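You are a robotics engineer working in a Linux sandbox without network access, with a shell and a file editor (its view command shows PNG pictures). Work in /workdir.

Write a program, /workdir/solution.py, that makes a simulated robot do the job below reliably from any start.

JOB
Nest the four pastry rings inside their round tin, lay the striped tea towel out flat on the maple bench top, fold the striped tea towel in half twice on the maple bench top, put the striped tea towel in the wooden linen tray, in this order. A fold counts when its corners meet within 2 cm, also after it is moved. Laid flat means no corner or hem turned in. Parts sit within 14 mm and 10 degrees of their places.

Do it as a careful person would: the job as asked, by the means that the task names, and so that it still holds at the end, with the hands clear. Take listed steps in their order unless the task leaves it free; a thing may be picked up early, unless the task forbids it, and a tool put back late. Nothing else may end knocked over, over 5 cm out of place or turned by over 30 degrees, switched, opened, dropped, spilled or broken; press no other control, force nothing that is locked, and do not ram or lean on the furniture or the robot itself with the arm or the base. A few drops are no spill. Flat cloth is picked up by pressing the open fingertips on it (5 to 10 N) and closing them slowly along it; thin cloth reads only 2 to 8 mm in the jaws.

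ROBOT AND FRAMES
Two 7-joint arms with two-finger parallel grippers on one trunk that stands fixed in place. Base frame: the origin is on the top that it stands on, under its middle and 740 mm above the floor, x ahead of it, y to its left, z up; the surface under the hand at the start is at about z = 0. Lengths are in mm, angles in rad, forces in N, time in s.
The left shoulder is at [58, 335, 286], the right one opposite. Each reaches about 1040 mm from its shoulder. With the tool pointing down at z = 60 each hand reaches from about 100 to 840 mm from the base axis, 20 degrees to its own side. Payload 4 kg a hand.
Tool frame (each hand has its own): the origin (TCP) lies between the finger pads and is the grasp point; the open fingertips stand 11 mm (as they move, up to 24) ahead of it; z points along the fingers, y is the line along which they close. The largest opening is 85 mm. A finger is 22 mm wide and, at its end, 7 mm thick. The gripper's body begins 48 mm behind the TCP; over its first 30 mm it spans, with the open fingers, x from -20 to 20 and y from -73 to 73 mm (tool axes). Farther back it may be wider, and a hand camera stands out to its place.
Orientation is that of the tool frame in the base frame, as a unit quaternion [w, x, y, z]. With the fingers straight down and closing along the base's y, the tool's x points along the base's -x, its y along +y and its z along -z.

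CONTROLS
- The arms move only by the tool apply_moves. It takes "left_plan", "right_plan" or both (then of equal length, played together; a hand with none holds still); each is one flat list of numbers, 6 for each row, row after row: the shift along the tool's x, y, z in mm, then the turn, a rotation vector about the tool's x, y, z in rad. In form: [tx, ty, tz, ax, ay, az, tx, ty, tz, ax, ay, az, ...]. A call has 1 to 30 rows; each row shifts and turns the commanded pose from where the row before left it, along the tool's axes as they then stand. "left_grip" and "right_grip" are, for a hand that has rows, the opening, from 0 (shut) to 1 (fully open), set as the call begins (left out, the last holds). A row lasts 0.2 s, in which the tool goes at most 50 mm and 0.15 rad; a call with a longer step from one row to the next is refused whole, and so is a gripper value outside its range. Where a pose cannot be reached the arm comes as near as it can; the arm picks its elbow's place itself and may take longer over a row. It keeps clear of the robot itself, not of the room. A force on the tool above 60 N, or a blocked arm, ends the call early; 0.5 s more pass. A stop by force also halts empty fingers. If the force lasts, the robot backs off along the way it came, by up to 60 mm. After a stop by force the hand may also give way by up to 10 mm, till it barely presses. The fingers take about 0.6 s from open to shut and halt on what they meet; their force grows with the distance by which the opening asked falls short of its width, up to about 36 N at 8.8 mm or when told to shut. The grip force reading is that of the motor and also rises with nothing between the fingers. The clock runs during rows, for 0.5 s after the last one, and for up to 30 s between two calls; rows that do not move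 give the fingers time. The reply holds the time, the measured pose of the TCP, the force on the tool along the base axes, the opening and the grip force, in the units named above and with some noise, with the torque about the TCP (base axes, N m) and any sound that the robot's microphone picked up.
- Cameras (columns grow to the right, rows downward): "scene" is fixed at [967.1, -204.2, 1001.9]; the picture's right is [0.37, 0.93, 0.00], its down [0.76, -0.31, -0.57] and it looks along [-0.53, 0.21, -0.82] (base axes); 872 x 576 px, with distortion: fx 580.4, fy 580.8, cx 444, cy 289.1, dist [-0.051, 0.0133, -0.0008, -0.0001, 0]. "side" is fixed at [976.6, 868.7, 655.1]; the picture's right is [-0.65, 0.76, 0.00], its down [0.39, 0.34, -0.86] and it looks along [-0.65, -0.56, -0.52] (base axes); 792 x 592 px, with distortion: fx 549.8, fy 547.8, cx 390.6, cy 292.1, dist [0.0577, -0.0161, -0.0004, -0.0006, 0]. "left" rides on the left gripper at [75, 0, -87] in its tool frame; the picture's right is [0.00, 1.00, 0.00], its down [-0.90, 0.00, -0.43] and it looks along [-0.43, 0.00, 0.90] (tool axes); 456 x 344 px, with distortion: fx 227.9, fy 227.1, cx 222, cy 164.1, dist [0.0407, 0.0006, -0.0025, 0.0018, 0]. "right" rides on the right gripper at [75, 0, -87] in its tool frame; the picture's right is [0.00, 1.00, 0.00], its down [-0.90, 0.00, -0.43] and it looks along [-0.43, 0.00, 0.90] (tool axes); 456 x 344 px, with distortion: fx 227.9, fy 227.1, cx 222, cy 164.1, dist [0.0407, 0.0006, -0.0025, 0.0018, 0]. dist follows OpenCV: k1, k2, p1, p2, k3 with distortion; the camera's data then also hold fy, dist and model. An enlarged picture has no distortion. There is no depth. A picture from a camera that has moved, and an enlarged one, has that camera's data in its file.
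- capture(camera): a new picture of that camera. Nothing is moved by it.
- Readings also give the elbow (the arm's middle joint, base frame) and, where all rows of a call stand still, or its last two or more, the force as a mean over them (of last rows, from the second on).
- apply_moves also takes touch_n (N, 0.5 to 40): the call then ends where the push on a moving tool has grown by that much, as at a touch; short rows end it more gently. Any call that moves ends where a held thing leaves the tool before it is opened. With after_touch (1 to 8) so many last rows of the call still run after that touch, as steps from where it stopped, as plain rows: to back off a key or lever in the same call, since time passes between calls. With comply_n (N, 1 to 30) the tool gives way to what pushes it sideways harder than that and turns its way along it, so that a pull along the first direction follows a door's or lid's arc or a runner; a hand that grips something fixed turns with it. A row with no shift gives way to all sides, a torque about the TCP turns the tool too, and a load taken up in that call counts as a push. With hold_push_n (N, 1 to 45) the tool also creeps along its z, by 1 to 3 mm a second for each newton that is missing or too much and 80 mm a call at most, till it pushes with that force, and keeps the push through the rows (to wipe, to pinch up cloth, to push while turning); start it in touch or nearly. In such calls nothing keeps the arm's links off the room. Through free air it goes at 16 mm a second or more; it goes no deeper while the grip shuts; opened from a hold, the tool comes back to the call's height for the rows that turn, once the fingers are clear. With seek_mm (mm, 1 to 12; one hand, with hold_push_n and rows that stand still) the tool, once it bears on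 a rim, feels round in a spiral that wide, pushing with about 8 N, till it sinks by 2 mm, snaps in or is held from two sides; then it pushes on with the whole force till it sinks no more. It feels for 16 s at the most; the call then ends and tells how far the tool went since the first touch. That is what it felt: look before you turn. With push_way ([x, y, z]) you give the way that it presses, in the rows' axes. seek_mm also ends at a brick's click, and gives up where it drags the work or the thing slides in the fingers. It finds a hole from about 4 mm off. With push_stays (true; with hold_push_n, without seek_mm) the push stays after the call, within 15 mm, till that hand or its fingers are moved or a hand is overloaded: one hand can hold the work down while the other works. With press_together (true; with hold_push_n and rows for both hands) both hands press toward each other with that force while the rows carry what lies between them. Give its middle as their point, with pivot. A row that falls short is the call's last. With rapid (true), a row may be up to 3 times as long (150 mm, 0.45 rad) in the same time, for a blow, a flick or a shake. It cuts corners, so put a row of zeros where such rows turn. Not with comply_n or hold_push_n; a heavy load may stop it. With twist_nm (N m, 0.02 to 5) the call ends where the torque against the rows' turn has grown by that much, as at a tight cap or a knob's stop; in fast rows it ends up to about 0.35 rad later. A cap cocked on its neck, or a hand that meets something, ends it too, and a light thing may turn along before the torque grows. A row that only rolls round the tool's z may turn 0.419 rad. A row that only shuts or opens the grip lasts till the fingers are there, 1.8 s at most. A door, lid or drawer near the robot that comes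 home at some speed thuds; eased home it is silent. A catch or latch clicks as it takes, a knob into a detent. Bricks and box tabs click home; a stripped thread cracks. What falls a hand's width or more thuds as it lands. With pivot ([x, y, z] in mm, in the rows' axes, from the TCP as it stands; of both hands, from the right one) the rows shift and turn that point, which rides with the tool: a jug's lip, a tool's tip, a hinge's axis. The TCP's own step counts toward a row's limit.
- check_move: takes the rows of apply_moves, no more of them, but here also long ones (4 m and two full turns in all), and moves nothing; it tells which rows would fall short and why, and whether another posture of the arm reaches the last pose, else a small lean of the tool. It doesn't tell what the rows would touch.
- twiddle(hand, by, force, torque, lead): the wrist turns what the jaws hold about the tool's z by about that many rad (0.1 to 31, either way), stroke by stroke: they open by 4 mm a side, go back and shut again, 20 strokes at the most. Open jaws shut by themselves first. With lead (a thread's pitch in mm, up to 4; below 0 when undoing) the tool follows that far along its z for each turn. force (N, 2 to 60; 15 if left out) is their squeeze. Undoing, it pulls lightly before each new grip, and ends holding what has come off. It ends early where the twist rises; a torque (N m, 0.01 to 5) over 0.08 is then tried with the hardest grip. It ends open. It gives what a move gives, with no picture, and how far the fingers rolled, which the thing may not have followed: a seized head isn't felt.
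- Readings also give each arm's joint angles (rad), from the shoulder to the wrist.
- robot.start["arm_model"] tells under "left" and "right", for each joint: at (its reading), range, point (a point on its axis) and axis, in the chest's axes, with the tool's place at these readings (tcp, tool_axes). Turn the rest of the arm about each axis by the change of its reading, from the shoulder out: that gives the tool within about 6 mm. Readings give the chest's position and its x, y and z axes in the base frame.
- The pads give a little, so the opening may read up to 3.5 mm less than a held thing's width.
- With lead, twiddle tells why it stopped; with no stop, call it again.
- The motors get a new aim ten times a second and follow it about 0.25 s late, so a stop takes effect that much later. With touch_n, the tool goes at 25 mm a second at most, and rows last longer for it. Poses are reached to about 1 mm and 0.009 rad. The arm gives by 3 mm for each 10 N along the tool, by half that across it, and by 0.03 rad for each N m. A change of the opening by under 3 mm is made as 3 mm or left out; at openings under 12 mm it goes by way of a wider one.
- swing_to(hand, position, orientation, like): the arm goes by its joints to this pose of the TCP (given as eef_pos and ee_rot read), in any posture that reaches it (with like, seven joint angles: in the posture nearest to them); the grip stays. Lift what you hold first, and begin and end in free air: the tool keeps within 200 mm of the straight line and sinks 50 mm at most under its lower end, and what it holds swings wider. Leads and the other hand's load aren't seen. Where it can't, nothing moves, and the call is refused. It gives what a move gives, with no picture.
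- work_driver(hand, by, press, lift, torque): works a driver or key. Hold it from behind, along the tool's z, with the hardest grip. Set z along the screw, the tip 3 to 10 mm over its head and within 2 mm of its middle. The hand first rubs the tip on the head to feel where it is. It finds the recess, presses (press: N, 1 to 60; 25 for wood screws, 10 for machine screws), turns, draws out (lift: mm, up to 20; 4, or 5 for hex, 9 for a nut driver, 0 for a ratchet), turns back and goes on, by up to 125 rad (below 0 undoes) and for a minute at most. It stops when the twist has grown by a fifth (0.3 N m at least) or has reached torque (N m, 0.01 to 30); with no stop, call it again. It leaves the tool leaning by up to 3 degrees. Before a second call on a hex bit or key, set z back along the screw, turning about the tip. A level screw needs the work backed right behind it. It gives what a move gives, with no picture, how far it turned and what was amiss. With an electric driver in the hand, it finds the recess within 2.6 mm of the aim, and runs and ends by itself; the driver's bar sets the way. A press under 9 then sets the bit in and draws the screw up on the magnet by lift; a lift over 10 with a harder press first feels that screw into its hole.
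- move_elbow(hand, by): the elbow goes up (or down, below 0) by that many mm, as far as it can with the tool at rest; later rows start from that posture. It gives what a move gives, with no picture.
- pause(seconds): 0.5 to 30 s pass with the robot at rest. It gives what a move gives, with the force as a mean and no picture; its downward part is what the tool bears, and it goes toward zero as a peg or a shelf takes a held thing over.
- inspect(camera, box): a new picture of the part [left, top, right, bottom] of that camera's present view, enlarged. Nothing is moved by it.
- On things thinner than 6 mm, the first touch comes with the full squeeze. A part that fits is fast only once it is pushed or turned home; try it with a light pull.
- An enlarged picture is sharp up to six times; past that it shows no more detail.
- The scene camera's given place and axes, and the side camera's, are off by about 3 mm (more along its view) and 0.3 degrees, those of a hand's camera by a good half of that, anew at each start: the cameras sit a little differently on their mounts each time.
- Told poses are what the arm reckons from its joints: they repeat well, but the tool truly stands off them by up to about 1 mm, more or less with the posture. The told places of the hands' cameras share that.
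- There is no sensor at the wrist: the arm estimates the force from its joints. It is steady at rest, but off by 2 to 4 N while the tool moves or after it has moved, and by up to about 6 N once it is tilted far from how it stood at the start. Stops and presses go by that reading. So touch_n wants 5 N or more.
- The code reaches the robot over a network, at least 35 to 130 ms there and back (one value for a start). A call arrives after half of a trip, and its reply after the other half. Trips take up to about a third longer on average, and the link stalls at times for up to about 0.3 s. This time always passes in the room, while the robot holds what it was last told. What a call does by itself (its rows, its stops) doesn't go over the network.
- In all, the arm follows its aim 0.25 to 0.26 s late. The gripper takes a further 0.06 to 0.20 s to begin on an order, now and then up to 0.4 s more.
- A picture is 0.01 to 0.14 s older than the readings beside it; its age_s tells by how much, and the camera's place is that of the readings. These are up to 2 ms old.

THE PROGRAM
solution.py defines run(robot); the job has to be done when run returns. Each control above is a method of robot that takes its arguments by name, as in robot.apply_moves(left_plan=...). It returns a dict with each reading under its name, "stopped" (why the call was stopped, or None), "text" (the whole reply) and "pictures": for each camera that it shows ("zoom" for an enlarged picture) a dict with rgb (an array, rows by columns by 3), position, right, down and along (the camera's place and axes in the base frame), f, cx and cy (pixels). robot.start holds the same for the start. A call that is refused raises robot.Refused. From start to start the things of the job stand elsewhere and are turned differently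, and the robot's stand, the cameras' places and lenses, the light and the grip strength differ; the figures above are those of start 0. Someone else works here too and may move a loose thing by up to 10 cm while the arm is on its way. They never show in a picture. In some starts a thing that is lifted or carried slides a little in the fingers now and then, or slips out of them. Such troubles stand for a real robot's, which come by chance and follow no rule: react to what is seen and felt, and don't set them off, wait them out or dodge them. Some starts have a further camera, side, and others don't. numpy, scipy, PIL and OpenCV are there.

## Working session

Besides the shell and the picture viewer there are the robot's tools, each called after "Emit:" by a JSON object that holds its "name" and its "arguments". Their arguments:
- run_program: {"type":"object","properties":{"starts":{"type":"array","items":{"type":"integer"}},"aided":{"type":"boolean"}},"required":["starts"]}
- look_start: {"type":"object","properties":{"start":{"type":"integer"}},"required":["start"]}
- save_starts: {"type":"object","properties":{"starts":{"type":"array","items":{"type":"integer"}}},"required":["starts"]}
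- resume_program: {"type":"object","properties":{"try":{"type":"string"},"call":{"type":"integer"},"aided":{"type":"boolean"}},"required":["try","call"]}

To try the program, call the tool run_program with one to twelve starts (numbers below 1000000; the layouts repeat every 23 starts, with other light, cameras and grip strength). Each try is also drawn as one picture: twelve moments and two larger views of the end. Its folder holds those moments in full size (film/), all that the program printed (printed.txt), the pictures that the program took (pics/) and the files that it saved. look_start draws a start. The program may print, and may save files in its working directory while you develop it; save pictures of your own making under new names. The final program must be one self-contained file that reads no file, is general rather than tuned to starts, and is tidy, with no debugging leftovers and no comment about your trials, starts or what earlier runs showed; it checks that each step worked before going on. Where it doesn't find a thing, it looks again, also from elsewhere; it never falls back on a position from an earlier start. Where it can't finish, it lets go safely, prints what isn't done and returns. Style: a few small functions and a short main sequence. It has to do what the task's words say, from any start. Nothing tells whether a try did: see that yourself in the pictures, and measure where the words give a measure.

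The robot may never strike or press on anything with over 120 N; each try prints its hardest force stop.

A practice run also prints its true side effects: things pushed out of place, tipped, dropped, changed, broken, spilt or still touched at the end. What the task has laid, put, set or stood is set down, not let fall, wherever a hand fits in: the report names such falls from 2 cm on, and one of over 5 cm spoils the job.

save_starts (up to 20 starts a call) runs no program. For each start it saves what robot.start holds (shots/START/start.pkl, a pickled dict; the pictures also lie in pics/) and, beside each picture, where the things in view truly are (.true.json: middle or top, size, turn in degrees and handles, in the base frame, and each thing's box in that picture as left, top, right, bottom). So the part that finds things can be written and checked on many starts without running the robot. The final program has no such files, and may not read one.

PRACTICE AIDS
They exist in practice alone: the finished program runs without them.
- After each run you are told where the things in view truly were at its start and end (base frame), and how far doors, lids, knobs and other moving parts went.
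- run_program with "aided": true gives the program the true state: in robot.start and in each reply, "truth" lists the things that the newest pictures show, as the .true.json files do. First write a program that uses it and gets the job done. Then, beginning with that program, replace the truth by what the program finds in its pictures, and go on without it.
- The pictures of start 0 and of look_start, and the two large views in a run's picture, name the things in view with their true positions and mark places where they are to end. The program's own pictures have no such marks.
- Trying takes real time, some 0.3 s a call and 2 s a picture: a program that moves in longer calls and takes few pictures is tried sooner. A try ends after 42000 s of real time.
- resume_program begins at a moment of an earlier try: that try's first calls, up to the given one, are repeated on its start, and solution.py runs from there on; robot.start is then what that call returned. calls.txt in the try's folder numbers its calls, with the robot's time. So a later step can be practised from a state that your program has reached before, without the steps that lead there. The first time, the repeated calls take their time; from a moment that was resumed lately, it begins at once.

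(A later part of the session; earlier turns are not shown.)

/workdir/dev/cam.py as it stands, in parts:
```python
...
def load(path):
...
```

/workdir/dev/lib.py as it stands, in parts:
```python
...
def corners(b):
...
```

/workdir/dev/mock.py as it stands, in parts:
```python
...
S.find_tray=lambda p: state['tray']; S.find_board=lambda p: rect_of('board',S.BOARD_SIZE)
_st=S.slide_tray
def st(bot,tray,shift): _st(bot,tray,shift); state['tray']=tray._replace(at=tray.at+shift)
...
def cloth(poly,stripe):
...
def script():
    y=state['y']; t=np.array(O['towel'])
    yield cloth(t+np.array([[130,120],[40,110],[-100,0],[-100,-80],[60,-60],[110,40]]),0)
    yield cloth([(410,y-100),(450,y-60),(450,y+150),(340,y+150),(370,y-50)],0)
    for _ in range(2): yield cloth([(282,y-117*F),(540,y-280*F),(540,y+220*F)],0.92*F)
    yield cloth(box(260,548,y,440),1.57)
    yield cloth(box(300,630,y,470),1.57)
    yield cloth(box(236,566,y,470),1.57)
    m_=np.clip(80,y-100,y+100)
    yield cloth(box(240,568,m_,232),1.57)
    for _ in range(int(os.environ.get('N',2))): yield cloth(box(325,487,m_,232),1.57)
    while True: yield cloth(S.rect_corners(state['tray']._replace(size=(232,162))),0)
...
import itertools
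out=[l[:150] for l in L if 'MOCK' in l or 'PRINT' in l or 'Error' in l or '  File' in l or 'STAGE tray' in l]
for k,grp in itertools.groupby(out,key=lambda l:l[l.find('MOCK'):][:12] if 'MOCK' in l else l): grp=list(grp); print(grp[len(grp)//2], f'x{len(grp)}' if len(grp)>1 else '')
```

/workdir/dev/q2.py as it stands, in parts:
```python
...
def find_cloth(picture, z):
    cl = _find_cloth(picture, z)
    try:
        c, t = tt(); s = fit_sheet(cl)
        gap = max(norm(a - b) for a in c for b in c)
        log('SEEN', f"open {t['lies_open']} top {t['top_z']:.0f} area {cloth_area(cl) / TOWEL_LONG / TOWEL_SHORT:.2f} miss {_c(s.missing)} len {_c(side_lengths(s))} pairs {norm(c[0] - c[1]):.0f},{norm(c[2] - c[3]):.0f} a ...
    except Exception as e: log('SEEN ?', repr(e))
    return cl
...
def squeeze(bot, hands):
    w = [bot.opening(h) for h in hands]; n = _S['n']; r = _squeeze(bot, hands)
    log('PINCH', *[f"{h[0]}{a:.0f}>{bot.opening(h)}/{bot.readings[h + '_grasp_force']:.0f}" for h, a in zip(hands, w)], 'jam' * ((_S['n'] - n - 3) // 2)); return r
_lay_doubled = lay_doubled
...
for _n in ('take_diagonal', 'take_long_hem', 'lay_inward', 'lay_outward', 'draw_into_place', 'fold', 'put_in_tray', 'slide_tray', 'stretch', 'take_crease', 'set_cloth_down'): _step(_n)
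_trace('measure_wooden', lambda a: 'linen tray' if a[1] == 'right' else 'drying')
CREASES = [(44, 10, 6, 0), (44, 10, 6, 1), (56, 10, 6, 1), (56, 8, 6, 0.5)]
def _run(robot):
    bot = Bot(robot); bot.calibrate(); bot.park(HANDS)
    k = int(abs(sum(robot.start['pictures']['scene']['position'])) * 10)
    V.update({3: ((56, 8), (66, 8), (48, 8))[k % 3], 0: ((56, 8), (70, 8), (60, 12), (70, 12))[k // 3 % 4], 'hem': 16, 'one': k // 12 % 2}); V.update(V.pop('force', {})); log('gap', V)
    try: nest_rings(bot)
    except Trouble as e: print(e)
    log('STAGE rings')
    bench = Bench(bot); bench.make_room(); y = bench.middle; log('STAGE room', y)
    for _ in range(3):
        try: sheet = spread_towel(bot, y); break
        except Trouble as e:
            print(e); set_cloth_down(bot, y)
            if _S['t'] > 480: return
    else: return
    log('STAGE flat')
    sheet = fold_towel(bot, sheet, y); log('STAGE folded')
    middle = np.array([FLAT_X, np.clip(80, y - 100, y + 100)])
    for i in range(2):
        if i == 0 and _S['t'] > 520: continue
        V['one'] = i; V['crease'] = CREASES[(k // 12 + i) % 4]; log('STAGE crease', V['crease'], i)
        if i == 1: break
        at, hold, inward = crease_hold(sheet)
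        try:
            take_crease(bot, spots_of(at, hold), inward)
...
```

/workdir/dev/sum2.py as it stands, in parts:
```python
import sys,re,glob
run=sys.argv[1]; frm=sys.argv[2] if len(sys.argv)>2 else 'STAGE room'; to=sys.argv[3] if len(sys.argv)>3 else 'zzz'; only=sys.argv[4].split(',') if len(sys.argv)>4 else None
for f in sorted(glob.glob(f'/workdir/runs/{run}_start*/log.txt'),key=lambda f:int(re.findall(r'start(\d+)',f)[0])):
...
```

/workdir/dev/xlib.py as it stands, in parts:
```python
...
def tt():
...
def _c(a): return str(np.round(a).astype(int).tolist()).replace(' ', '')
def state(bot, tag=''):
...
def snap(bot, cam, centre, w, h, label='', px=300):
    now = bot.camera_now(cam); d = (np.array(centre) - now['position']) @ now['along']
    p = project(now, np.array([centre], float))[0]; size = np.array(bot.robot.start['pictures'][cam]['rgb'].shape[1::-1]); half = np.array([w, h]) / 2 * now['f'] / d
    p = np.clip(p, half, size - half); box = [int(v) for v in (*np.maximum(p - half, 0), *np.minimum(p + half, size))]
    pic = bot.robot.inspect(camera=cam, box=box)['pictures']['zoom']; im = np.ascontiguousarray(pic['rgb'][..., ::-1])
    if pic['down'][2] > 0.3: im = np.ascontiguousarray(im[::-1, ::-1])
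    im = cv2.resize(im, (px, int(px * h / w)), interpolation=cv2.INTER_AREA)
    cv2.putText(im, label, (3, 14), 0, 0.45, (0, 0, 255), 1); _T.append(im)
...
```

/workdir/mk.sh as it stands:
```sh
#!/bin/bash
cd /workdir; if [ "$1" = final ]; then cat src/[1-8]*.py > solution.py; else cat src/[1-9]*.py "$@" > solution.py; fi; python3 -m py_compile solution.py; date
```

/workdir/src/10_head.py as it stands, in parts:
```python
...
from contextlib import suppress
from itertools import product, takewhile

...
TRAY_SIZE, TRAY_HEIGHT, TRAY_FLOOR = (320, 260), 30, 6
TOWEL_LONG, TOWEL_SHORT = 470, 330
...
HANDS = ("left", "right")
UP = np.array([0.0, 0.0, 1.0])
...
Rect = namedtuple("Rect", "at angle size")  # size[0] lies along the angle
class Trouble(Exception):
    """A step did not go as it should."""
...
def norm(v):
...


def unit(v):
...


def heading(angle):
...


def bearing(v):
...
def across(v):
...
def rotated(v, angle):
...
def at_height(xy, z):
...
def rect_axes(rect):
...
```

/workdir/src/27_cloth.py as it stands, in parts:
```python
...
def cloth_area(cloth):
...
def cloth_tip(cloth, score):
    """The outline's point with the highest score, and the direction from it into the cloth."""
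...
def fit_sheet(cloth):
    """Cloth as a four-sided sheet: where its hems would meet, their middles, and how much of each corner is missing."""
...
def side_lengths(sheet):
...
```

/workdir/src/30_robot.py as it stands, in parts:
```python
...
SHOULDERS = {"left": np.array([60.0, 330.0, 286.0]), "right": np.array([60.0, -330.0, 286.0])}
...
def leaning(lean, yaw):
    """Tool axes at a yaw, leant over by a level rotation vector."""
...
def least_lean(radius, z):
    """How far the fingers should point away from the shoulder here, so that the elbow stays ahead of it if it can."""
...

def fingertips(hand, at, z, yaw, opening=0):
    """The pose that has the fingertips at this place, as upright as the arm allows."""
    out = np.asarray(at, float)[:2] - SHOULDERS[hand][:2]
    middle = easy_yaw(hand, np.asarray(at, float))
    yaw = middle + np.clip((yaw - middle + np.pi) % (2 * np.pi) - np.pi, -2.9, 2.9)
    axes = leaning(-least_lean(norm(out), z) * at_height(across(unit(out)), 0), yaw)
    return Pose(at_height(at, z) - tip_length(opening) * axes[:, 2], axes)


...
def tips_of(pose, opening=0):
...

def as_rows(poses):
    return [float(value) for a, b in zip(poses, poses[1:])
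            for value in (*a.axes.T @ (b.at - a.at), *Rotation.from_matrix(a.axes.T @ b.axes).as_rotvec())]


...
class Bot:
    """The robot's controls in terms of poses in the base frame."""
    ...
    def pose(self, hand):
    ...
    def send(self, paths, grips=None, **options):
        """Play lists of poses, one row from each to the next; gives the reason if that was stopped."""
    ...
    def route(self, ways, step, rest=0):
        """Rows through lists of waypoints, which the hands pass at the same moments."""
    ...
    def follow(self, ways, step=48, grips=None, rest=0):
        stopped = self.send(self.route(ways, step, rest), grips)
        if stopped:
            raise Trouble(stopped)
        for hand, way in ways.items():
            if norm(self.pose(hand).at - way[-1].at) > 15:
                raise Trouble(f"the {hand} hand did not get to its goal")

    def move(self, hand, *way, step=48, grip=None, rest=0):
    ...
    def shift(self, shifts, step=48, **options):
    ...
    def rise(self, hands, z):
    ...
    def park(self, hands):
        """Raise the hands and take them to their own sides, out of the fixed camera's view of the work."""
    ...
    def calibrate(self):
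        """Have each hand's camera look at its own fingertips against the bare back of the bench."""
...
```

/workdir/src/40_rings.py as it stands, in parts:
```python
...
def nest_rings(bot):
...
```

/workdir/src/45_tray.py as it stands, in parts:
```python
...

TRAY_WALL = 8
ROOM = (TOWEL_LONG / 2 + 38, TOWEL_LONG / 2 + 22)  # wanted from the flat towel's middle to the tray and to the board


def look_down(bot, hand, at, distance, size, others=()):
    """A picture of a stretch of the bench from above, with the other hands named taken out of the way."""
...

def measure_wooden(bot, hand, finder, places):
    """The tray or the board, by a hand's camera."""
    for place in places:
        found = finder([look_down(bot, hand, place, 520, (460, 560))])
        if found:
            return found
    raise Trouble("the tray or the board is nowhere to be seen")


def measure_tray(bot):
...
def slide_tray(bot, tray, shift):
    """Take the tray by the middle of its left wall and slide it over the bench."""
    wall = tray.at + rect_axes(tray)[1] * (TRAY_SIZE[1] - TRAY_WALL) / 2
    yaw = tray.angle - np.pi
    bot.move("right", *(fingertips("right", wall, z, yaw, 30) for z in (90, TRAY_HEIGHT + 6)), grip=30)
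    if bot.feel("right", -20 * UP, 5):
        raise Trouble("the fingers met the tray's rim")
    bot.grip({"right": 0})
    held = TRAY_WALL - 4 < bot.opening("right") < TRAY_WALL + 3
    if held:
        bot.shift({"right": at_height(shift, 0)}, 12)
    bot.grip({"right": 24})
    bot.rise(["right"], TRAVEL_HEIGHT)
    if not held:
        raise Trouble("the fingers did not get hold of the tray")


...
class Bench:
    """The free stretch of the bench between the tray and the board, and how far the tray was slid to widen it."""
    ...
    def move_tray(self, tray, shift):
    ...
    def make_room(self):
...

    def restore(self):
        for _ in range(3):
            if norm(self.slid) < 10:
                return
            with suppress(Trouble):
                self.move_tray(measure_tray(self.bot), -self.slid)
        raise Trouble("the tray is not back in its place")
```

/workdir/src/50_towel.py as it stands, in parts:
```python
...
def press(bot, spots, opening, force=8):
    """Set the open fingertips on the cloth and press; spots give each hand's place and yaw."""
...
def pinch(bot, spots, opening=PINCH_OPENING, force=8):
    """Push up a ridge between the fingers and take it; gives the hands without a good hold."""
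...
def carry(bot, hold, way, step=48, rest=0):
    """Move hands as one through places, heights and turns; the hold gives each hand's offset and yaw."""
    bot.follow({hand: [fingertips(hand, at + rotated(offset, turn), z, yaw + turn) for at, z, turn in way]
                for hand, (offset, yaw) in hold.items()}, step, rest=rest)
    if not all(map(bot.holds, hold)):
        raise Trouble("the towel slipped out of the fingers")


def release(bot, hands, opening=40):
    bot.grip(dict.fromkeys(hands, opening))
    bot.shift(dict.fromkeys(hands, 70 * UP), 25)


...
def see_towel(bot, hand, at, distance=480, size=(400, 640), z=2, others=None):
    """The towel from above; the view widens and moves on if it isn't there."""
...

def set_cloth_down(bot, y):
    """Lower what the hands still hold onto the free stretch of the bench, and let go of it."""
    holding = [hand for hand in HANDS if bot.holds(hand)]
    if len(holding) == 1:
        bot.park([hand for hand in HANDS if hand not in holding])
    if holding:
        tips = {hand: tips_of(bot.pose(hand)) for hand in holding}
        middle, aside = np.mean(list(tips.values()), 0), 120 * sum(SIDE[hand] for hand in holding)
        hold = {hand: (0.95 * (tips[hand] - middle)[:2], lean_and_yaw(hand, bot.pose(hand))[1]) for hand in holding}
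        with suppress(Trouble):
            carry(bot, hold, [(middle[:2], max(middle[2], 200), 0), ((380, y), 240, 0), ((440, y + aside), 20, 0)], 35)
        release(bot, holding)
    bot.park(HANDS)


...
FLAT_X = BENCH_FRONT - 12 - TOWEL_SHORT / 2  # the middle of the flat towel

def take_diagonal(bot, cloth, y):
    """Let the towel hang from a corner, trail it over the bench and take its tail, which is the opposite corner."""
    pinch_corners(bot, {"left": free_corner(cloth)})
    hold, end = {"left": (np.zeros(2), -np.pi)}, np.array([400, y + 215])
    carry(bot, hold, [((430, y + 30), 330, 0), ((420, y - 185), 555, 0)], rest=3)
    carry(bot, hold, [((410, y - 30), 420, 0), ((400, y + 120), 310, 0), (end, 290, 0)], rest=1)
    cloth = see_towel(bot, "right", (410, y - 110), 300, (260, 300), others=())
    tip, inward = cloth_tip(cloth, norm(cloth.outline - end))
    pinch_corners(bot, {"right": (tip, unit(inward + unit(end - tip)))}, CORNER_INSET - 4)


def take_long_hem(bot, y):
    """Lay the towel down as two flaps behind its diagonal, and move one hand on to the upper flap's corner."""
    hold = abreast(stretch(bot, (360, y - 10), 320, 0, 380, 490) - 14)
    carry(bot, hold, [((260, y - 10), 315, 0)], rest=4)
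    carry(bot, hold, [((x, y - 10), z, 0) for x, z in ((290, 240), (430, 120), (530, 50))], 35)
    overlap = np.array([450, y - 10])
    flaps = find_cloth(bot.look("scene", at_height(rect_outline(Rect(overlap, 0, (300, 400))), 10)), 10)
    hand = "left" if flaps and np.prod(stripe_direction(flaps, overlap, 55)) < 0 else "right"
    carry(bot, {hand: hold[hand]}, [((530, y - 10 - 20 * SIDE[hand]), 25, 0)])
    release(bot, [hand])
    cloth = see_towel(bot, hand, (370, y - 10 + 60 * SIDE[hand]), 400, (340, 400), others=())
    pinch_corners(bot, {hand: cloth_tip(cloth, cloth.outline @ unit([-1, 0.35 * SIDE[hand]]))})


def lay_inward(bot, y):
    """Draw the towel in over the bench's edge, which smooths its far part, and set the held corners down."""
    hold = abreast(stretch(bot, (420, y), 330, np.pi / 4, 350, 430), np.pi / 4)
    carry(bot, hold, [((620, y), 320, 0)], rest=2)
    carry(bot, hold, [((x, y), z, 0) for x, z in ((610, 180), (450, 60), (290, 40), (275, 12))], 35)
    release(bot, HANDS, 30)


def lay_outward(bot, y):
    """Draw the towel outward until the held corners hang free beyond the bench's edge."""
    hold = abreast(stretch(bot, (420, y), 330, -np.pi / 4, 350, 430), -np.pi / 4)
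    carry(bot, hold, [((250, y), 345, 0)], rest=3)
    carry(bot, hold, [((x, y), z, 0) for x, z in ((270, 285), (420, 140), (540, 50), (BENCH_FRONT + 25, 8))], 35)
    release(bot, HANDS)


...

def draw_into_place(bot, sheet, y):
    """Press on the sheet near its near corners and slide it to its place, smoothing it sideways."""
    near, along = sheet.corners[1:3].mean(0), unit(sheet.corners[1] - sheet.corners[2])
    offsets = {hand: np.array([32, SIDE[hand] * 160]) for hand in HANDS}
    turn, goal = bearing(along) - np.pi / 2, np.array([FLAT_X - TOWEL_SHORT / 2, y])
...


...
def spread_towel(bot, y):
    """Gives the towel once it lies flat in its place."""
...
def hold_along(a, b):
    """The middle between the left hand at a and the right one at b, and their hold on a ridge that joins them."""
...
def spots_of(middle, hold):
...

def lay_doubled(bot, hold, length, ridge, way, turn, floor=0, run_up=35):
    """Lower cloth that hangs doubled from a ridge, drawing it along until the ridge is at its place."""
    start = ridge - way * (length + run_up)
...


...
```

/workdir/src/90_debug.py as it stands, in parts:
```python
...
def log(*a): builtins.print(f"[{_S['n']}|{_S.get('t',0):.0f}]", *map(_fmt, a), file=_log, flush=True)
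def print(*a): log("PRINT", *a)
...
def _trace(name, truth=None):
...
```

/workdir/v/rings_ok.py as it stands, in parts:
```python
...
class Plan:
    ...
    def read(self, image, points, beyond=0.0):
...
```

View /workdir/runs/021_start21/exp.png

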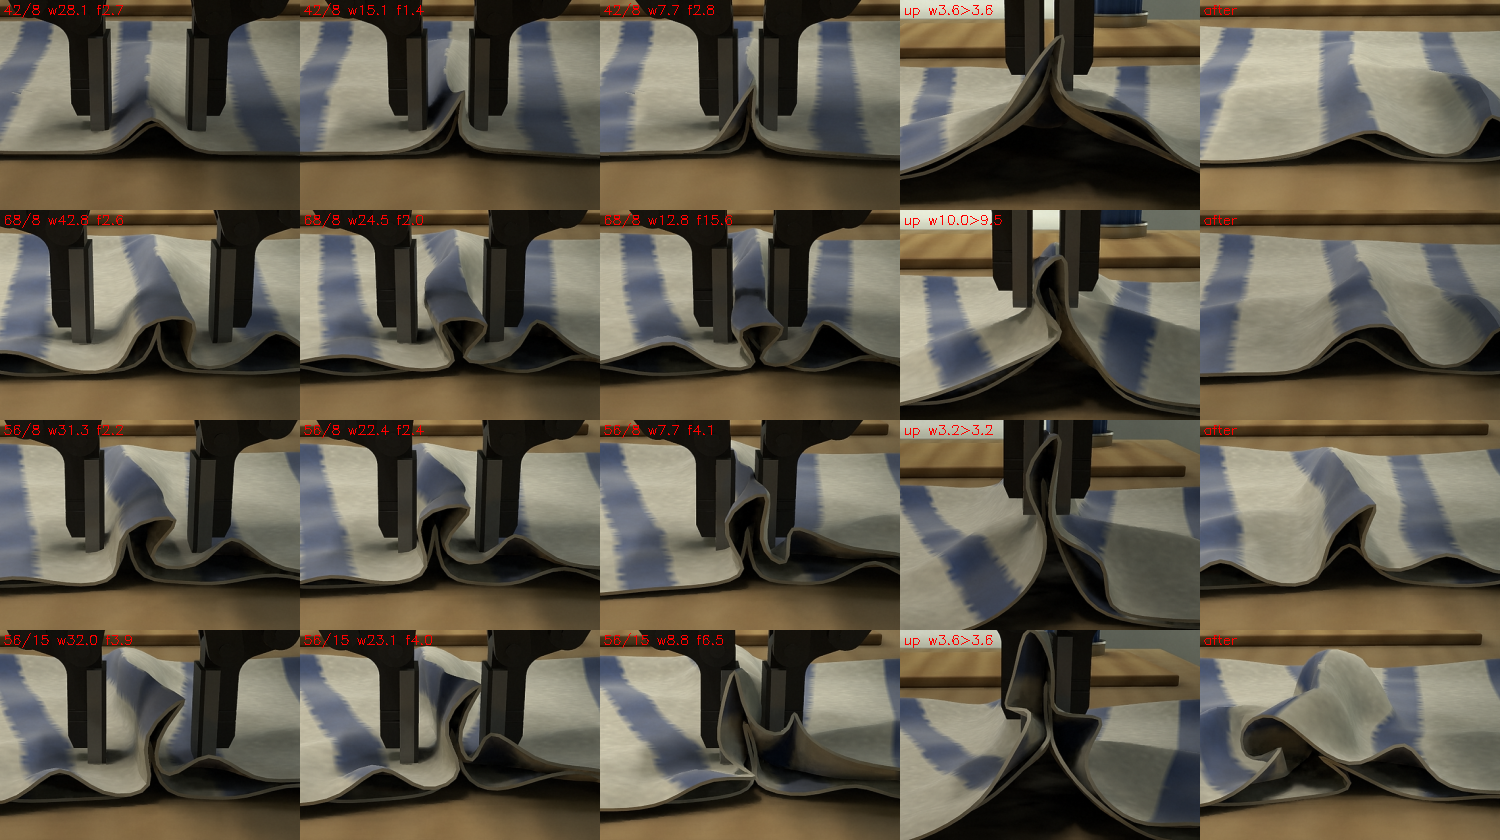

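View /workdir/runs/022_start11/exp.png

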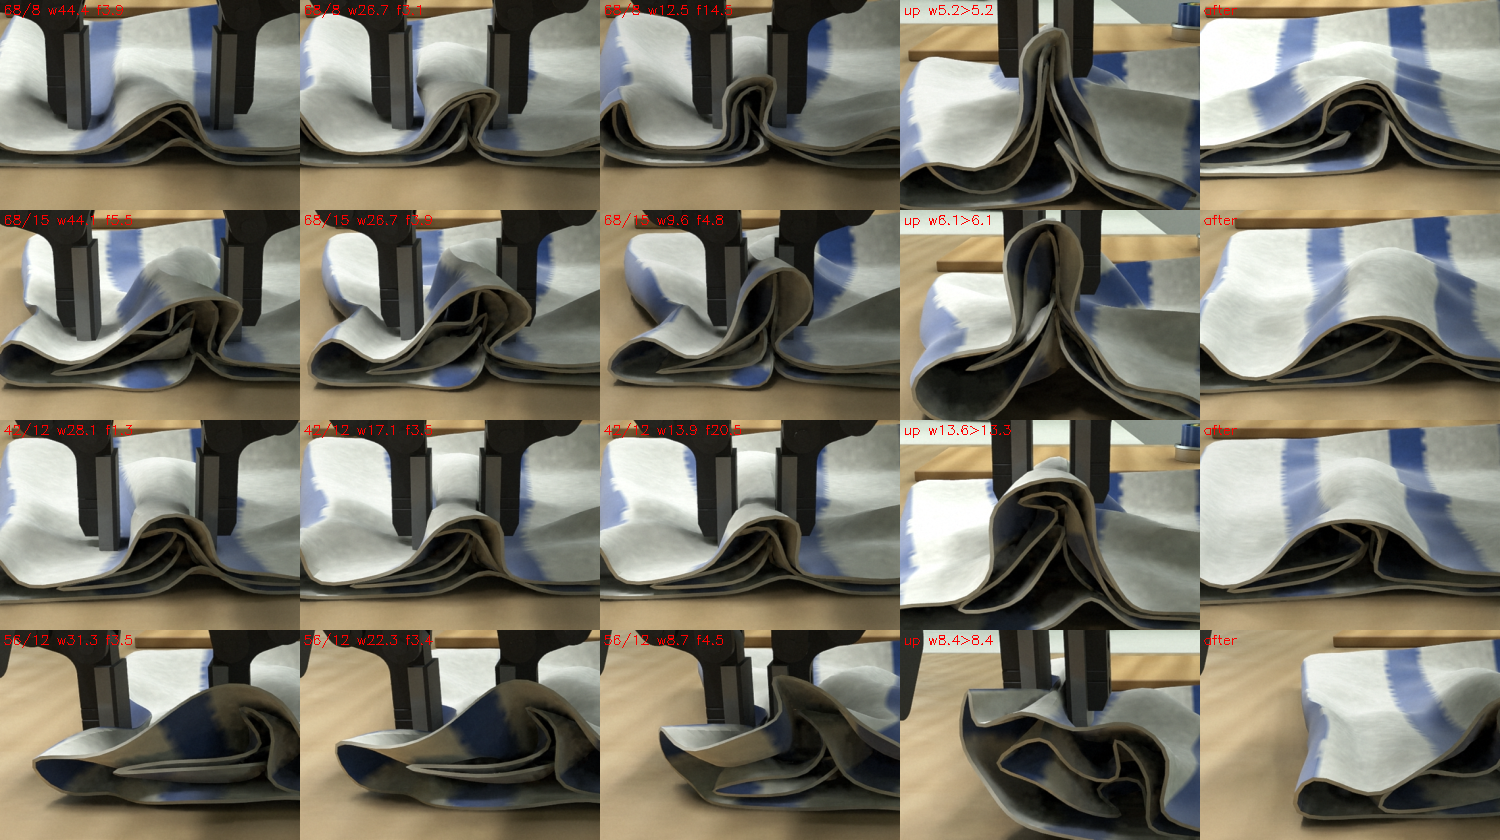

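```bash
cd /workdir; python3 - <<'EOF'
import re
s=open('src/30_robot.py').read()
s=s.replace('''def fingertips(hand, at, z, yaw, opening=0):
    """The pose that has the fingertips at this place, as upright as the arm allows."""''','''def fingertips(hand, at, z, yaw, opening=0, lean=None):
    """The pose that has the fingertips at this place; with no lean given, as upright as the arm allows."""''')
s=s.replace('''    axes = leaning(-least_lean(norm(out), z) * at_height(across(unit(out)), 0), yaw)
''','''    lean = least_lean(norm(out), z) * unit(out) if lean is None else lean
    axes = leaning(-at_height(across(lean), 0), yaw)
''')
s=s.replace('''def as_rows(poses):''','''def hands_apart(a, b):
    """The least distance between the two hands' axes, from the grippers' bodies up to the wrists."""
    one, other = (pose.at - np.linspace(50, 312, 10)[:, None] * pose.axes[:, 2] for pose in (a, b))
    return norm(one[:, None] - other).min()


def as_rows(poses):''')
s=s.replace('''        stopped = self.send(self.route(ways, step, rest), grips)
        if stopped:
''','''        paths = self.route(ways, step, rest)
        gaps = [hands_apart(*poses) for poses in zip(*(paths.get(hand, repeat(self.pose(hand))) for hand in HANDS))]
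        if min(gaps) < min(125, gaps[0] - 5):
            raise Trouble("the hands would come too near each other")
        stopped = self.send(paths, grips)
        if stopped:
''')
open('src/30_robot.py','w').write(s)
s=open('src/10_head.py').read()
s=s.replace("import product, takewhile","import product, repeat, takewhile")
open('src/10_head.py','w').write(s)

s=open('src/45_tray.py').read()
s=s.replace('''    wall = tray.at + rect_axes(tray)[1] * (TRAY_SIZE[1] - TRAY_WALL) / 2
    yaw = tray.angle - np.pi
    bot.move("right", *(fingertips("right", wall, z, yaw, 30) for z in (90, TRAY_HEIGHT + 6)), grip=30)
''','''    wall = tray.at + rect_axes(tray)[1] * (TRAY_SIZE[1] - TRAY_WALL) / 2
    nearest = norm(np.linspace(wall, wall + shift, 8) - SHOULDERS["right"][:2]).min()
    lean = 1.1 * least_lean(nearest, TRAY_HEIGHT) * rect_axes(tray)[0]
    bot.move("right", fingertips("right", wall, 90, tray.angle - np.pi, 30),
             fingertips("right", wall, TRAY_HEIGHT + 8, tray.angle - np.pi, 30, lean), grip=30)
''').replace('-20 * UP, 5','-22 * UP, 5').replace('''at_height(shift, 0)}, 12)''','''at_height(shift, 0)}, 15)''')
s=s.replace('''    def restore(self):''','''    def bring_tray(self):
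        """Slide the tray to where both hands can work in it."""
        tray = measure_tray(self.bot)
        return self.move_tray(tray, TRAY_PLACE - tray.at)

    def restore(self):''').replace('''TRAY_WALL = 8
''','''TRAY_WALL = 8
TRAY_PLACE = np.array([400.0, -160.0])
''')
open('src/45_tray.py','w').write(s)

s=open('src/50_towel.py').read()
s=s.replace('''    bot.follow({hand: [fingertips(hand, at + rotated(offset, turn), z, yaw + turn) for at, z, turn in way]
''','''    bot.follow({hand: [fingertips(hand, at + rotated(offset, turn), z, yaw + turn, 0, *lean) for at, z, turn, *lean in way]
''')
s=s.replace('''    bot.shift(dict.fromkeys(hands, 70 * UP), 25)
''','''    bot.shift({hand: -70 * bot.pose(hand).axes[:, 2] for hand in hands}, 25)
''')
s=s.replace('''    cloth = see_towel(bot, "right", (410, y - 110), 300, (260, 300), others=())
    tip, inward = cloth_tip(cloth, norm(cloth.outline - end))
''','''    cloth = find_cloth(look_down(bot, "right", (410, y - 110), 300, (260, 300)), 2)
    if not cloth:
        raise Trouble("the towel hangs doubled")
    tip, inward = cloth_tip(cloth, norm(cloth.outline - end))
''')
s=s[:s.index('def lay_doubled')]+'''def lay_doubled(bot, hold, length, ridge, way, turn, floor=0, run_up=35, lean=0):
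    """Lower cloth that hangs doubled from a ridge, drawing it along until the ridge is at its place."""
    start = ridge - way * (length + run_up)
    leans = [(-lean * share * way,) if lean else () for share in (0.8, 1)]
    carry(bot, hold, [(start, floor + length + 20, turn)], 35, rest=4)
    carry(bot, hold, [(start + 10 * way, floor + length, turn), (ridge - 25 * way, floor + 22 + 5 * lean, turn, *leans[0]),
                      (ridge, floor + 8 + 10 * lean, turn, *leans[1])], 25)


def take_middle(bot, a, b, insets, opening, force):
    """Pinch up the line between the middles of two hems."""
    at, hold = hold_along(a + insets[0] * unit(b - a), b + insets[1] * unit(a - b))
    if V.get('outer') and abs(unit(a - b)[1]) > 0.7: hold["right"] = (hold["right"][0], hold["right"][1] - np.pi)
    if pinch(bot, spots_of(at, hold), opening, force):
        raise Trouble("the fingers did not get hold of the towel's middle")
    return at, hold, bearing(a - b)


def fold_across(bot, sheet, middle):
    at, hold, line = take_middle(bot, sheet.hems[3], sheet.hems[1], (18, 18), *V['f1'])
    length, way = TOWEL_LONG / 2, np.array([0.0, 1.0])
    carry(bot, hold, [(at, length * 0.7, 0)], 30)
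    lay_doubled(bot, hold, length, middle + way * (length / 2 - 10), way, -line)
    release(bot, hold, 30)
    return fit_sheet(see_towel(bot, "left", middle, 480, (400, 340), 5))


def fold_along(bot, sheet, middle):
    at, hold, line = take_middle(bot, sheet.hems[0], sheet.hems[2], (24, 26), *V['f2'])
    length, way = TOWEL_SHORT / 2, np.array([1.0, 0.0])
    carry(bot, hold, [(at, length * 0.7, 0)], 30)
    for lean in V['leans']:
        lay_doubled(bot, hold, length, middle + way * (length / 2 - 10), way, np.pi / 2 - line, lean=lean)
        if lean != V['leans'][-1]: carry(bot, hold, [(middle - way * 40, length * 0.7, np.pi / 2 - line)], 30)
    release(bot, hold, 24)
    return fit_sheet(see_towel(bot, "left", middle, 330, (270, 340), 7))


# ---------------------------------------------------------------- the towel into the tray

def take_crease(bot, sheet):
    """Close on the folded edge, with the inner finger resting on the towel."""
    opening, outside, force, share = V['crease']
    a, b = sheet.corners[0], sheet.corners[3]
    inward = -across(unit(b - a))
    at, hold = hold_along(a + 26 * unit(b - a), b + 26 * unit(a - b))
    if V.get('outer'): hold["right"] = (hold["right"][0], hold["right"][1] - np.pi)
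    at = at + (opening / 2 - outside) * inward
    press(bot, spots_of(at, hold), opening, force)
    steps = np.linspace(opening, 13, int((opening - 13) / 7.5) + 1)
    for wide, narrow in zip(steps, steps[1:]):
        bot.shift(dict.fromkeys(hold, at_height(inward * (wide - narrow) / 2 * share, 0)), grips=dict.fromkeys(hold, narrow), hold_push_n=force)
    if squeeze(bot, list(hold)):
        raise Trouble("the fingers did not get hold of the folded towel")
    return at + inward * (opening - 13) / 2 * share, hold, inward, opening - outside


def move_folded(bot, sheet, place, floor, high):
    at, hold, inward, taken = take_crease(bot, sheet)
    length, way = TOWEL_SHORT / 2 - taken + 20, heading(place.angle)
    turn = place.angle - bearing(-inward)
    ridge = place.at + way * (TOWEL_SHORT / 2 - 3 - length + 20)
    start, over = ridge - way * (length + 15), at + 0.7 * length * inward
    carry(bot, hold, [(at + 0.45 * length * inward, length * 0.6, 0)]
          + [(over + (start - over) * t, length + high + 20, turn * t) for t in np.linspace(0, 1, 5 if abs(turn) > 0.5 else 2)], 30)
    lay_doubled(bot, hold, length, ridge, way, turn, floor, 15)
    release(bot, hold, V['crease'][0] * 0.6)
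'''
open('src/50_towel.py','w').write(s)
EOF
cat > dev/q3.py <<'EOF'

V = {}
_find_cloth = find_cloth
def find_cloth(picture, z):
    cl = _find_cloth(picture, z)
    try:
        c, t = tt(); s = fit_sheet(cl)
        gap = max(norm(a - b) for a in c for b in c)
        log('SEEN', f"open {t['lies_open']} top {t['top_z']:.0f} area {cloth_area(cl) / TOWEL_LONG / TOWEL_SHORT:.2f} miss {_c(s.missing)} len {_c(side_lengths(s))} pairs {norm(c[0] - c[1]):.0f},{norm(c[2] - c[3]):.0f} all {gap:.0f}", 'T', _c(c), 'S', _c(s.corners))
    except Exception as e: log('SEEN ?', repr(e))
    return cl
def own(bot, label):
    if V.get('snap'):
        for h in HANDS: snap(bot, h, tips_of(bot.pose(h)), 110, 90, label + f' {h[0]} w{bot.opening(h)}', 250)
_squeeze = squeeze
def squeeze(bot, hands):
    w = [bot.opening(h) for h in hands]; n = _S['n']; r = _squeeze(bot, hands)
    log('PINCH', *[f"{h[0]}{a:.0f}>{bot.opening(h)}/{bot.readings[h + '_grasp_force']:.0f}" for h, a in zip(hands, w)], 'jam' * ((_S['n'] - n - 3) // 2)); own(bot, 'pinch'); return r
_lay_doubled = lay_doubled
def lay_doubled(bot, hold, length, ridge, way, turn, floor=0, run_up=35, lean=0):
    carry(bot, hold, [(ridge - way * (length + run_up), floor + length + 20, turn)], 35, rest=4)
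    state(bot, 'hang')
    _carry = globals()['carry']; first = [1]
    globals()['carry'] = lambda *a, **k: first.pop() if first else _carry(*a, **k)
    try: _lay_doubled(bot, hold, length, ridge, way, turn, floor, run_up, lean)
    finally: globals()['carry'] = _carry
    state(bot, f'laid{lean}')
def _step(name):
    f = globals()[name]
    def g(*a, **k):
        log('STEP', name); r = f(*a, **k)
        if name == 'stretch': log('span', r)
        return r
    globals()[name] = g
for _n in ('take_diagonal', 'take_long_hem', 'lay_inward', 'lay_outward', 'draw_into_place', 'fold_across', 'fold_along', 'move_folded', 'slide_tray', 'stretch', 'set_cloth_down'): _step(_n)
_trace('measure_wooden', lambda a: 'linen tray' if a[1] == 'right' else 'drying')
def profile(bot, sheet, label):
    at = sheet.hems[2]; bot.park(['left'])
    bot.move('right', fingertips('right', at + [0, -95], 120, -1.5 * np.pi, 85, np.array([0, 0.35])), fingertips('right', at + [0, -75], 50, -1.5 * np.pi, 85, np.array([0, 0.35])), grip=85, rest=1)
    snap(bot, 'right', at_height(at, 8), 220, 90, label, 500); bot.rise(['right'], 150)
CREASES = [(80, 8, 8, 1), (80, 8, 10, 0), (58, 8, 8, 1), (58, 8, 10, 0)]
def _run(robot):
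    bot = Bot(robot); bot.calibrate(); bot.park(HANDS)
    k = KEYS.get(int(abs(sum(robot.start['pictures']['scene']['position'])) * 10), 0)
    V.update(f1=((42, 8), (38, 8))[k // 4 % 2], f2=((42, 8), (42, 12), (38, 10))[k % 3], leans=(0, 0.6), crease=CREASES[k % 4]); log('gap', V)
    try: nest_rings(bot)
    except Trouble as e: print(e)
    log('STAGE rings')
    bench = Bench(bot); bench.make_room(); y = bench.middle; log('STAGE room', y)
    for _ in range(3):
        try: sheet = spread_towel(bot, y); break
        except Trouble as e:
            print(e); set_cloth_down(bot, y)
            if _S['t'] > 420: return
    else: return
    log('STAGE flat')
    try:
        sheet = fold_across(bot, sheet, np.array([FLAT_X, np.clip(80, y - 100, y + 100)]))
        V.update(snap=1, outer=1); middle = np.array([385., 145])
        sheet = fold_along(bot, sheet, middle); log('STAGE folded'); profile(bot, sheet, 'folded')
        if _S['t'] < 450:
            move_folded(bot, sheet, Rect(middle, 0, None), 0, 0)
            sheet = fit_sheet(see_towel(bot, "left", middle, 330, (270, 340), 7)); profile(bot, sheet, 'moved')
        V.update(outer=0, snap=0); bot.park(['left'])
        tray = bench.bring_tray()
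        move_folded(bot, sheet, Rect(tray.at, tray.angle - np.pi / 2, None), TRAY_FLOOR, TRAY_HEIGHT)
        see_towel(bot, "right", tray.at, 400, (340, 340), 12); log('STAGE tray', tray)
        bench.restore(); bot.park(HANDS)
    finally:
        if _T:
            rows = [np.hstack([cv2.resize(i, (int(i.shape[1] * 200 / i.shape[0]), 200)) for i in _T])]; cv2.imwrite('exp.png', rows[0])
EOF
cat > dev/keys.py <<'EOF'
import sys,pickle
print('KEYS =',{int(abs(sum(pickle.load(open(f'/workdir/shots/{s}/start.pkl','rb'))['pictures']['scene']['position']))*10):k for k,s in enumerate(sys.argv[1].split(','))})
EOF
ls shots | tr '\n' ' '; python3 dev/keys.py 0,1,5,7,8,9,10,13,14,15,17,4 > dev/k.py; cat dev/k.py; ./mk.sh dev/xlib.py dev/k.py dev/q3.py
sed -i 's/^S.V\[.force.\].*$/S.snap=lambda *a: None/; s/box(325,487,m_,232)/box(303,467,145,232)/' dev/mock.py
for l in 0 1 5 7 8 9 10 13 14 15 17 4; do echo == $l; python3 dev/mock.py $l | head -8; done
```

```text
0 1 10 11 12 13 14 15 16 17 18 19 2 20 21 22 23 24 25 26 27 28 29 3 30 31 32 33 34 35 36 37 38 39 4 5 6 7 8 9 KEYS = {17648: 0, 28406: 1, 16714: 2, 22421: 3, 19252: 4, 20752: 5, 21650: 6, 18692: 7, 17910: 8, 25568: 9, 21267: 10, 20315: 11}
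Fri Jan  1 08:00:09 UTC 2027
== 0
[125|190] MOCK reach right P([511.0, 54.0, 92.0]) 737.62 -2.28 x3
[187|283] STAGE tray Rect([400.0, -160.0] 7.0 [320, 260]) 
== 1
[125|193] MOCK reach right P([511.0, 54.0, 92.0]) 737.62 -2.28 x3
[185|280] MOCK reach left P([479.0, -241.0, 120.0]) 722.98 0.80 
[187|286] STAGE tray Rect([400.0, -160.0] -8.0 [320, 260]) 
== 5
[118|178] MOCK reach right P([511.0, 54.0, 92.0]) 737.62 -2.28 x3
[176|269] STAGE tray Rect([400.0, -160.0] 0.0 [320, 260]) 
== 7
[125|188] MOCK reach right P([511.0, 54.0, 92.0]) 737.62 -2.28 x3
[182|276] MOCK close 146.96 P([444.0, -103.0, 152.0]) P([315.0, -173.0, 148.0]) x2
[183|280] STAGE tray Rect([400.0, -160.0] -19.0 [320, 260]) 
== 8
[125|188] MOCK reach right P([511.0, 54.0, 92.0]) 737.62 -2.28 x3
[185|277] MOCK reach left P([476.0, -243.0, 120.0]) 723.46 0.77 
[187|283] STAGE tray Rect([400.0, -160.0] -10.0 [320, 260]) 
== 9
[125|188] MOCK reach right P([511.0, 54.0, 92.0]) 737.62 -2.28 x3
[186|278] MOCK close 149.71 P([452.0, -158.0, 141.0]) P([307.0, -201.0, 139.0]) 
[187|282] STAGE tray Rect([400.0, -160.0] -14.0 [320, 260]) 
== 10
[118|181] MOCK reach right P([511.0, 54.0, 92.0]) 737.62 -2.28 x3
[177|271] STAGE tray Rect([400.0, -160.0] 6.0 [320, 260]) 
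== 13
[118|181] MOCK reach right P([511.0, 54.0, 92.0]) 737.62 -2.28 x3
[176|271] STAGE tray Rect([400.0, -160.0] -7.0 [320, 260]) 
== 14
[118|181] MOCK reach right P([511.0, 54.0, 92.0]) 737.62 -2.28 x3
[180|274] STAGE tray Rect([400.0, -160.0] 1.0 [320, 260]) 
== 15
[118|178] MOCK reach right P([511.0, 54.0, 92.0]) 737.62 -2.28 x3
[180|272] STAGE tray Rect([400.0, -160.0] -4.0 [320, 260]) 
== 17
[118|178] MOCK reach right P([511.0, 54.0, 92.0]) 737.62 -2.28 x3
[176|270] STAGE tray Rect([400.0, -160.0] -5.0 [320, 260]) 
== 4
[125|191] MOCK reach right P([511.0, 54.0, 92.0]) 737.62 -2.28 x3
[183|281] STAGE tray Rect([400.0, -160.0] 15.0 [320, 260]) 
```

View /workdir/start0/pics/000_scene.png

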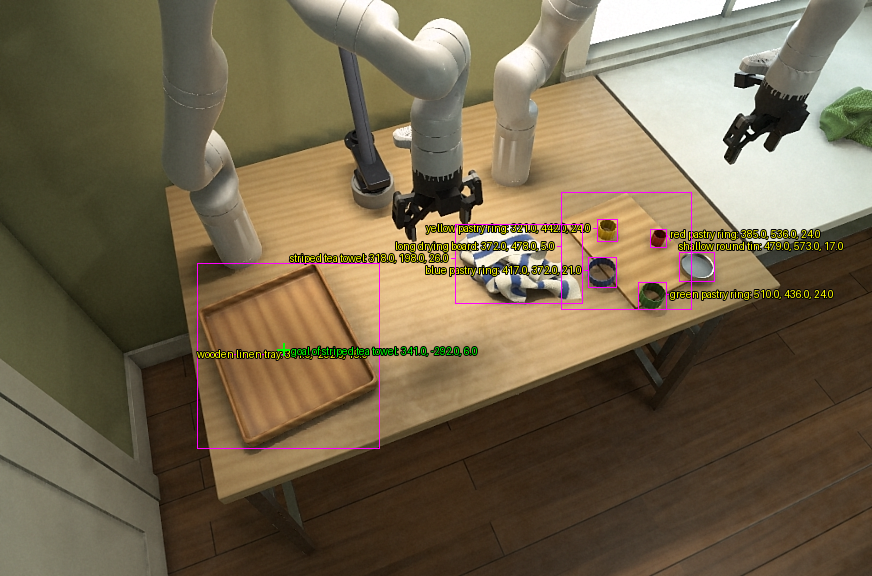

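```bash
cd /workdir; python3 - <<'EOF'
s=open('src/50_towel.py').read()
s=s.replace("ridge = place.at + way * (TOWEL_SHORT / 2 - 3 - length + 20)","ridge = place.at + way * (length - 20 - TOWEL_SHORT / 4)")
s=s.replace("release(bot, hold, V['crease'][0] * 0.6)","release(bot, hold, 24)").replace("(ridge, floor + 8 + 10 * lean, turn, *leans[1])","(ridge, floor + 9 + 10 * lean, turn, *leans[1])")
open('src/50_towel.py','w').write(s)
s=open('dev/q3.py').read()
s=s.replace("leans=(0, 0.6)","leans=(0, 0.55)").replace("[385., 145]","[365., 145]").replace("at = sheet.hems[2]; bot.park","at = sheet.corners[3] - [45, 0]; bot.park").replace("220, 90, label, 500","140, 70, label, 400")
open('dev/q3.py','w').write(s)
EOF
./mk.sh dev/xlib.py dev/k.py dev/q3.py; sed -i 's/box(303,467,145,232)/box(290,454,145,232)/' dev/mock.py
for l in 0 1 5 7 8 9 10 13 14 15 17 4; do echo == $l; python3 dev/mock.py $l | head -8; done; grep -n -A40 "STAGE folded" /tmp/mock/log.txt | cut -c1-150 | head -70
```

```text
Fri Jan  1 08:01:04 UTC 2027
== 0
[187|283] STAGE tray Rect([400.0, -160.0] 7.0 [320, 260]) 
== 1
[187|286] STAGE tray Rect([400.0, -160.0] -8.0 [320, 260]) 
== 5
[176|269] STAGE tray Rect([400.0, -160.0] 0.0 [320, 260]) 
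== 7
[182|276] MOCK close 148.51 P([447.0, -84.0, 153.0]) P([320.0, -161.0, 149.0]) x2
[183|281] STAGE tray Rect([400.0, -160.0] -19.0 [320, 260]) 
== 8
[187|283] STAGE tray Rect([400.0, -160.0] -10.0 [320, 260]) 
== 9
[187|283] STAGE tray Rect([400.0, -160.0] -14.0 [320, 260]) 
== 10
[177|272] STAGE tray Rect([400.0, -160.0] 6.0 [320, 260]) 
== 13
[176|271] STAGE tray Rect([400.0, -160.0] -7.0 [320, 260]) 
== 14
[180|273] STAGE tray Rect([400.0, -160.0] 1.0 [320, 260]) 
== 15
[180|272] STAGE tray Rect([400.0, -160.0] -4.0 [320, 260]) 
== 17
[176|270] STAGE tray Rect([400.0, -160.0] -5.0 [320, 260]) 
== 4
[183|282] STAGE tray Rect([400.0, -160.0] 15.0 [320, 260]) 
165:[128|197] STAGE folded
166-[129|200]    mv l[300,640,330] F[0,0,0] w85.0/0 j[-0.4,0.4,0.3] 11 
167-[130|204]    mv r[409,-49,60] F[0,0,0] w85.0/0 j[0.9,0.5,0.0] 15 
168-[131|205]    mv r[409,-49,150] F[0,0,0] w85.0/0 j[0.9,0.5,0.0] 2 
169-[131|205] STEP move_folded
170-[132|208]    mv l[432,234,30] F[0,0,0] w58.0/0 j[-0.4,0.4,0.3] r[433,55,30] F[0,0,0] w58.0/0 j[0.9,0.5,0.0] 13 
171-[133|210]    mv l[432,234,30] F[0,0,0] w58.0/0 j[-0.4,0.4,0.3] r[433,55,30] F[0,0,0] w58.0/0 j[0.9,0.5,0.0] 6 
172-[134|211]    mv l[432,234,30] F[0,0,0] w50.5/0 j[-0.4,0.4,0.3] r[433,55,30] F[0,0,0] w50.5/0 j[0.9,0.5,0.0] 1 
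173-[135|211]    mv l[432,234,30] F[0,0,0] w43.0/0 j[-0.4,0.4,0.3] r[433,55,30] F[0,0,0] w43.0/0 j[0.9,0.5,0.0] 1 
174-[136|212]    mv l[432,234,30] F[0,0,0] w35.5/0 j[-0.4,0.4,0.3] r[433,55,30] F[0,0,0] w35.5/0 j[0.9,0.5,0.0] 1 
175-[137|213]    mv l[432,234,30] F[0,0,0] w28.0/0 j[-0.4,0.4,0.3] r[433,55,30] F[0,0,0] w28.0/0 j[0.9,0.5,0.0] 1 
176-[138|214]    mv l[432,234,30] F[0,0,0] w20.5/0 j[-0.4,0.4,0.3] r[433,55,30] F[0,0,0] w20.5/0 j[0.9,0.5,0.0] 1 
177-[139|215]    mv l[432,234,30] F[0,0,0] w13.0/0 j[-0.4,0.4,0.3] r[433,55,30] F[0,0,0] w13.0/0 j[0.9,0.5,0.0] 1 
178-[140|215]    mv l[432,234,35] F[0,0,0] w13.0/0 j[-0.4,0.4,0.3] r[433,55,35] F[0,0,0] w13.0/0 j[0.9,0.5,0.0] 1 
179-[141|216]    mv l[432,234,35] F[0,0,0] w3.0/30 j[-0.4,0.4,0.3] r[433,55,35] F[0,0,0] w3.0/30 j[0.9,0.5,0.0] 1 
180-[142|217]    mv l[432,234,55] F[0,0,0] w3.0/30 j[-0.4,0.4,0.3] r[433,55,55] F[0,0,0] w3.0/30 j[0.9,0.5,0.0] 1 
181-[142|217] PINCH l13>3.0/30 r13>3.0/30 
182-[143|220]    mv l[251,233,179] F[0,0,0] w3.0/30 j[-0.4,0.4,0.3] r[247,56,179] F[0,0,0] w3.0/30 j[0.9,0.5,0.0] 10 
183-[144|221]    mv l[251,233,179] F[0,0,0] w3.0/30 j[-0.4,0.4,0.3] r[247,56,179] F[0,0,0] w3.0/30 j[0.9,0.5,0.0] 5 
184-[145|0] STATE hang open 0 top 0 pairs 0,0 all 0 [[0,0,0],[0,0,0],[0,0,0],[0,0,0]]
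185-[146|224]    mv l[398,234,33] F[0,0,0] w3.0/30 j[-0.4,0.4,0.3] r[398,56,33] F[0,0,0] w3.0/30 j[0.9,0.5,0.0] 10 
186-[147|0] STATE laid0 open 0 top 0 pairs 0,0 all 0 [[0,0,0],[0,0,0],[0,0,0],[0,0,0]]
187-[148|225]    mv l[398,234,33] F[0,0,0] w24.0/0 j[-0.4,0.4,0.3] r[398,56,33] F[0,0,0] w24.0/0 j[0.9,0.5,0.0] 1 
188-[149|226]    mv l[398,234,103] F[0,0,0] w24.0/0 j[-0.4,0.4,0.3] r[398,56,103] F[0,0,0] w24.0/0 j[0.9,0.5,0.0] 3 
189-[150|227]    mv l[398,234,120] F[0,0,0] w24.0/0 j[-0.4,0.4,0.3] r[398,56,120] F[0,0,0] w24.0/0 j[0.9,0.5,0.0] 1 
190-[151|230]    mv l[352,145,237] F[0,0,0] w85.0/0 j[-0.4,0.4,0.3] r[400,-440,330] F[0,0,0] w24.0/0 j[0.9,0.5,0.0] 13 
191-[151|230] SEEN open 0 top 0 area 0.25 miss [0,0,0,0] len [164,231,164,231] pairs 0,0 all 0 T [[0,0,0],[0,0,0],[0,0,0],[0,0,0]] S [[453,260],[290,2
192-[152|233]    mv l[300,640,330] F[0,0,0] w85.0/0 j[-0.4,0.4,0.3] 11 
193-[153|236]    mv r[409,-49,60] F[0,0,0] w85.0/0 j[0.9,0.5,0.0] 15 
194-[154|237]    mv r[409,-49,150] F[0,0,0] w85.0/0 j[0.9,0.5,0.0] 2 
195-[155|238]    mv l[300,640,330] F[0,0,0] w85.0/0 j[-0.4,0.4,0.3] 1 
196-[156|242]    mv r[403,-290,424] F[0,0,0] w85.0/0 j[0.9,0.5,0.0] 15 
197-[156|242] < measure_wooden Rect([347.0, -292.0] 15.0 [320, 260]) TRUE {own_corners:[[0.0, 0.0, 0.0], [0.0, 0.0, 0.0], [0.0, 0.0, 0.0], [0.0, 0.0, 
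198-[156|242] STEP slide_tray
199-[157|244]    mv r[314,-170,62] F[0,0,0] w30.0/0 j[0.9,0.5,0.0] 10 
200-[158|246]    mv r[314,-170,40] F[0,0,0] w30.0/0 j[0.9,0.5,0.0] 5 
201-[159|247]    mv r[314,-170,40] F[0,0,0] w6.0/30 j[0.9,0.5,0.0] 1 
202-[160|249]    mv r[367,-38,40] F[0,0,0] w6.0/30 j[0.9,0.5,0.0] 10 
203-[161|250]    mv r[367,-38,40] F[0,0,0] w24.0/0 j[0.9,0.5,0.0] 1 
204-[162|251]    mv r[367,-38,120] F[0,0,0] w24.0/0 j[0.9,0.5,0.0] 2 
205-[163|254]    mv r[403,-290,424] F[0,0,0] w85.0/0 j[0.9,0.5,0.0] 10 
```

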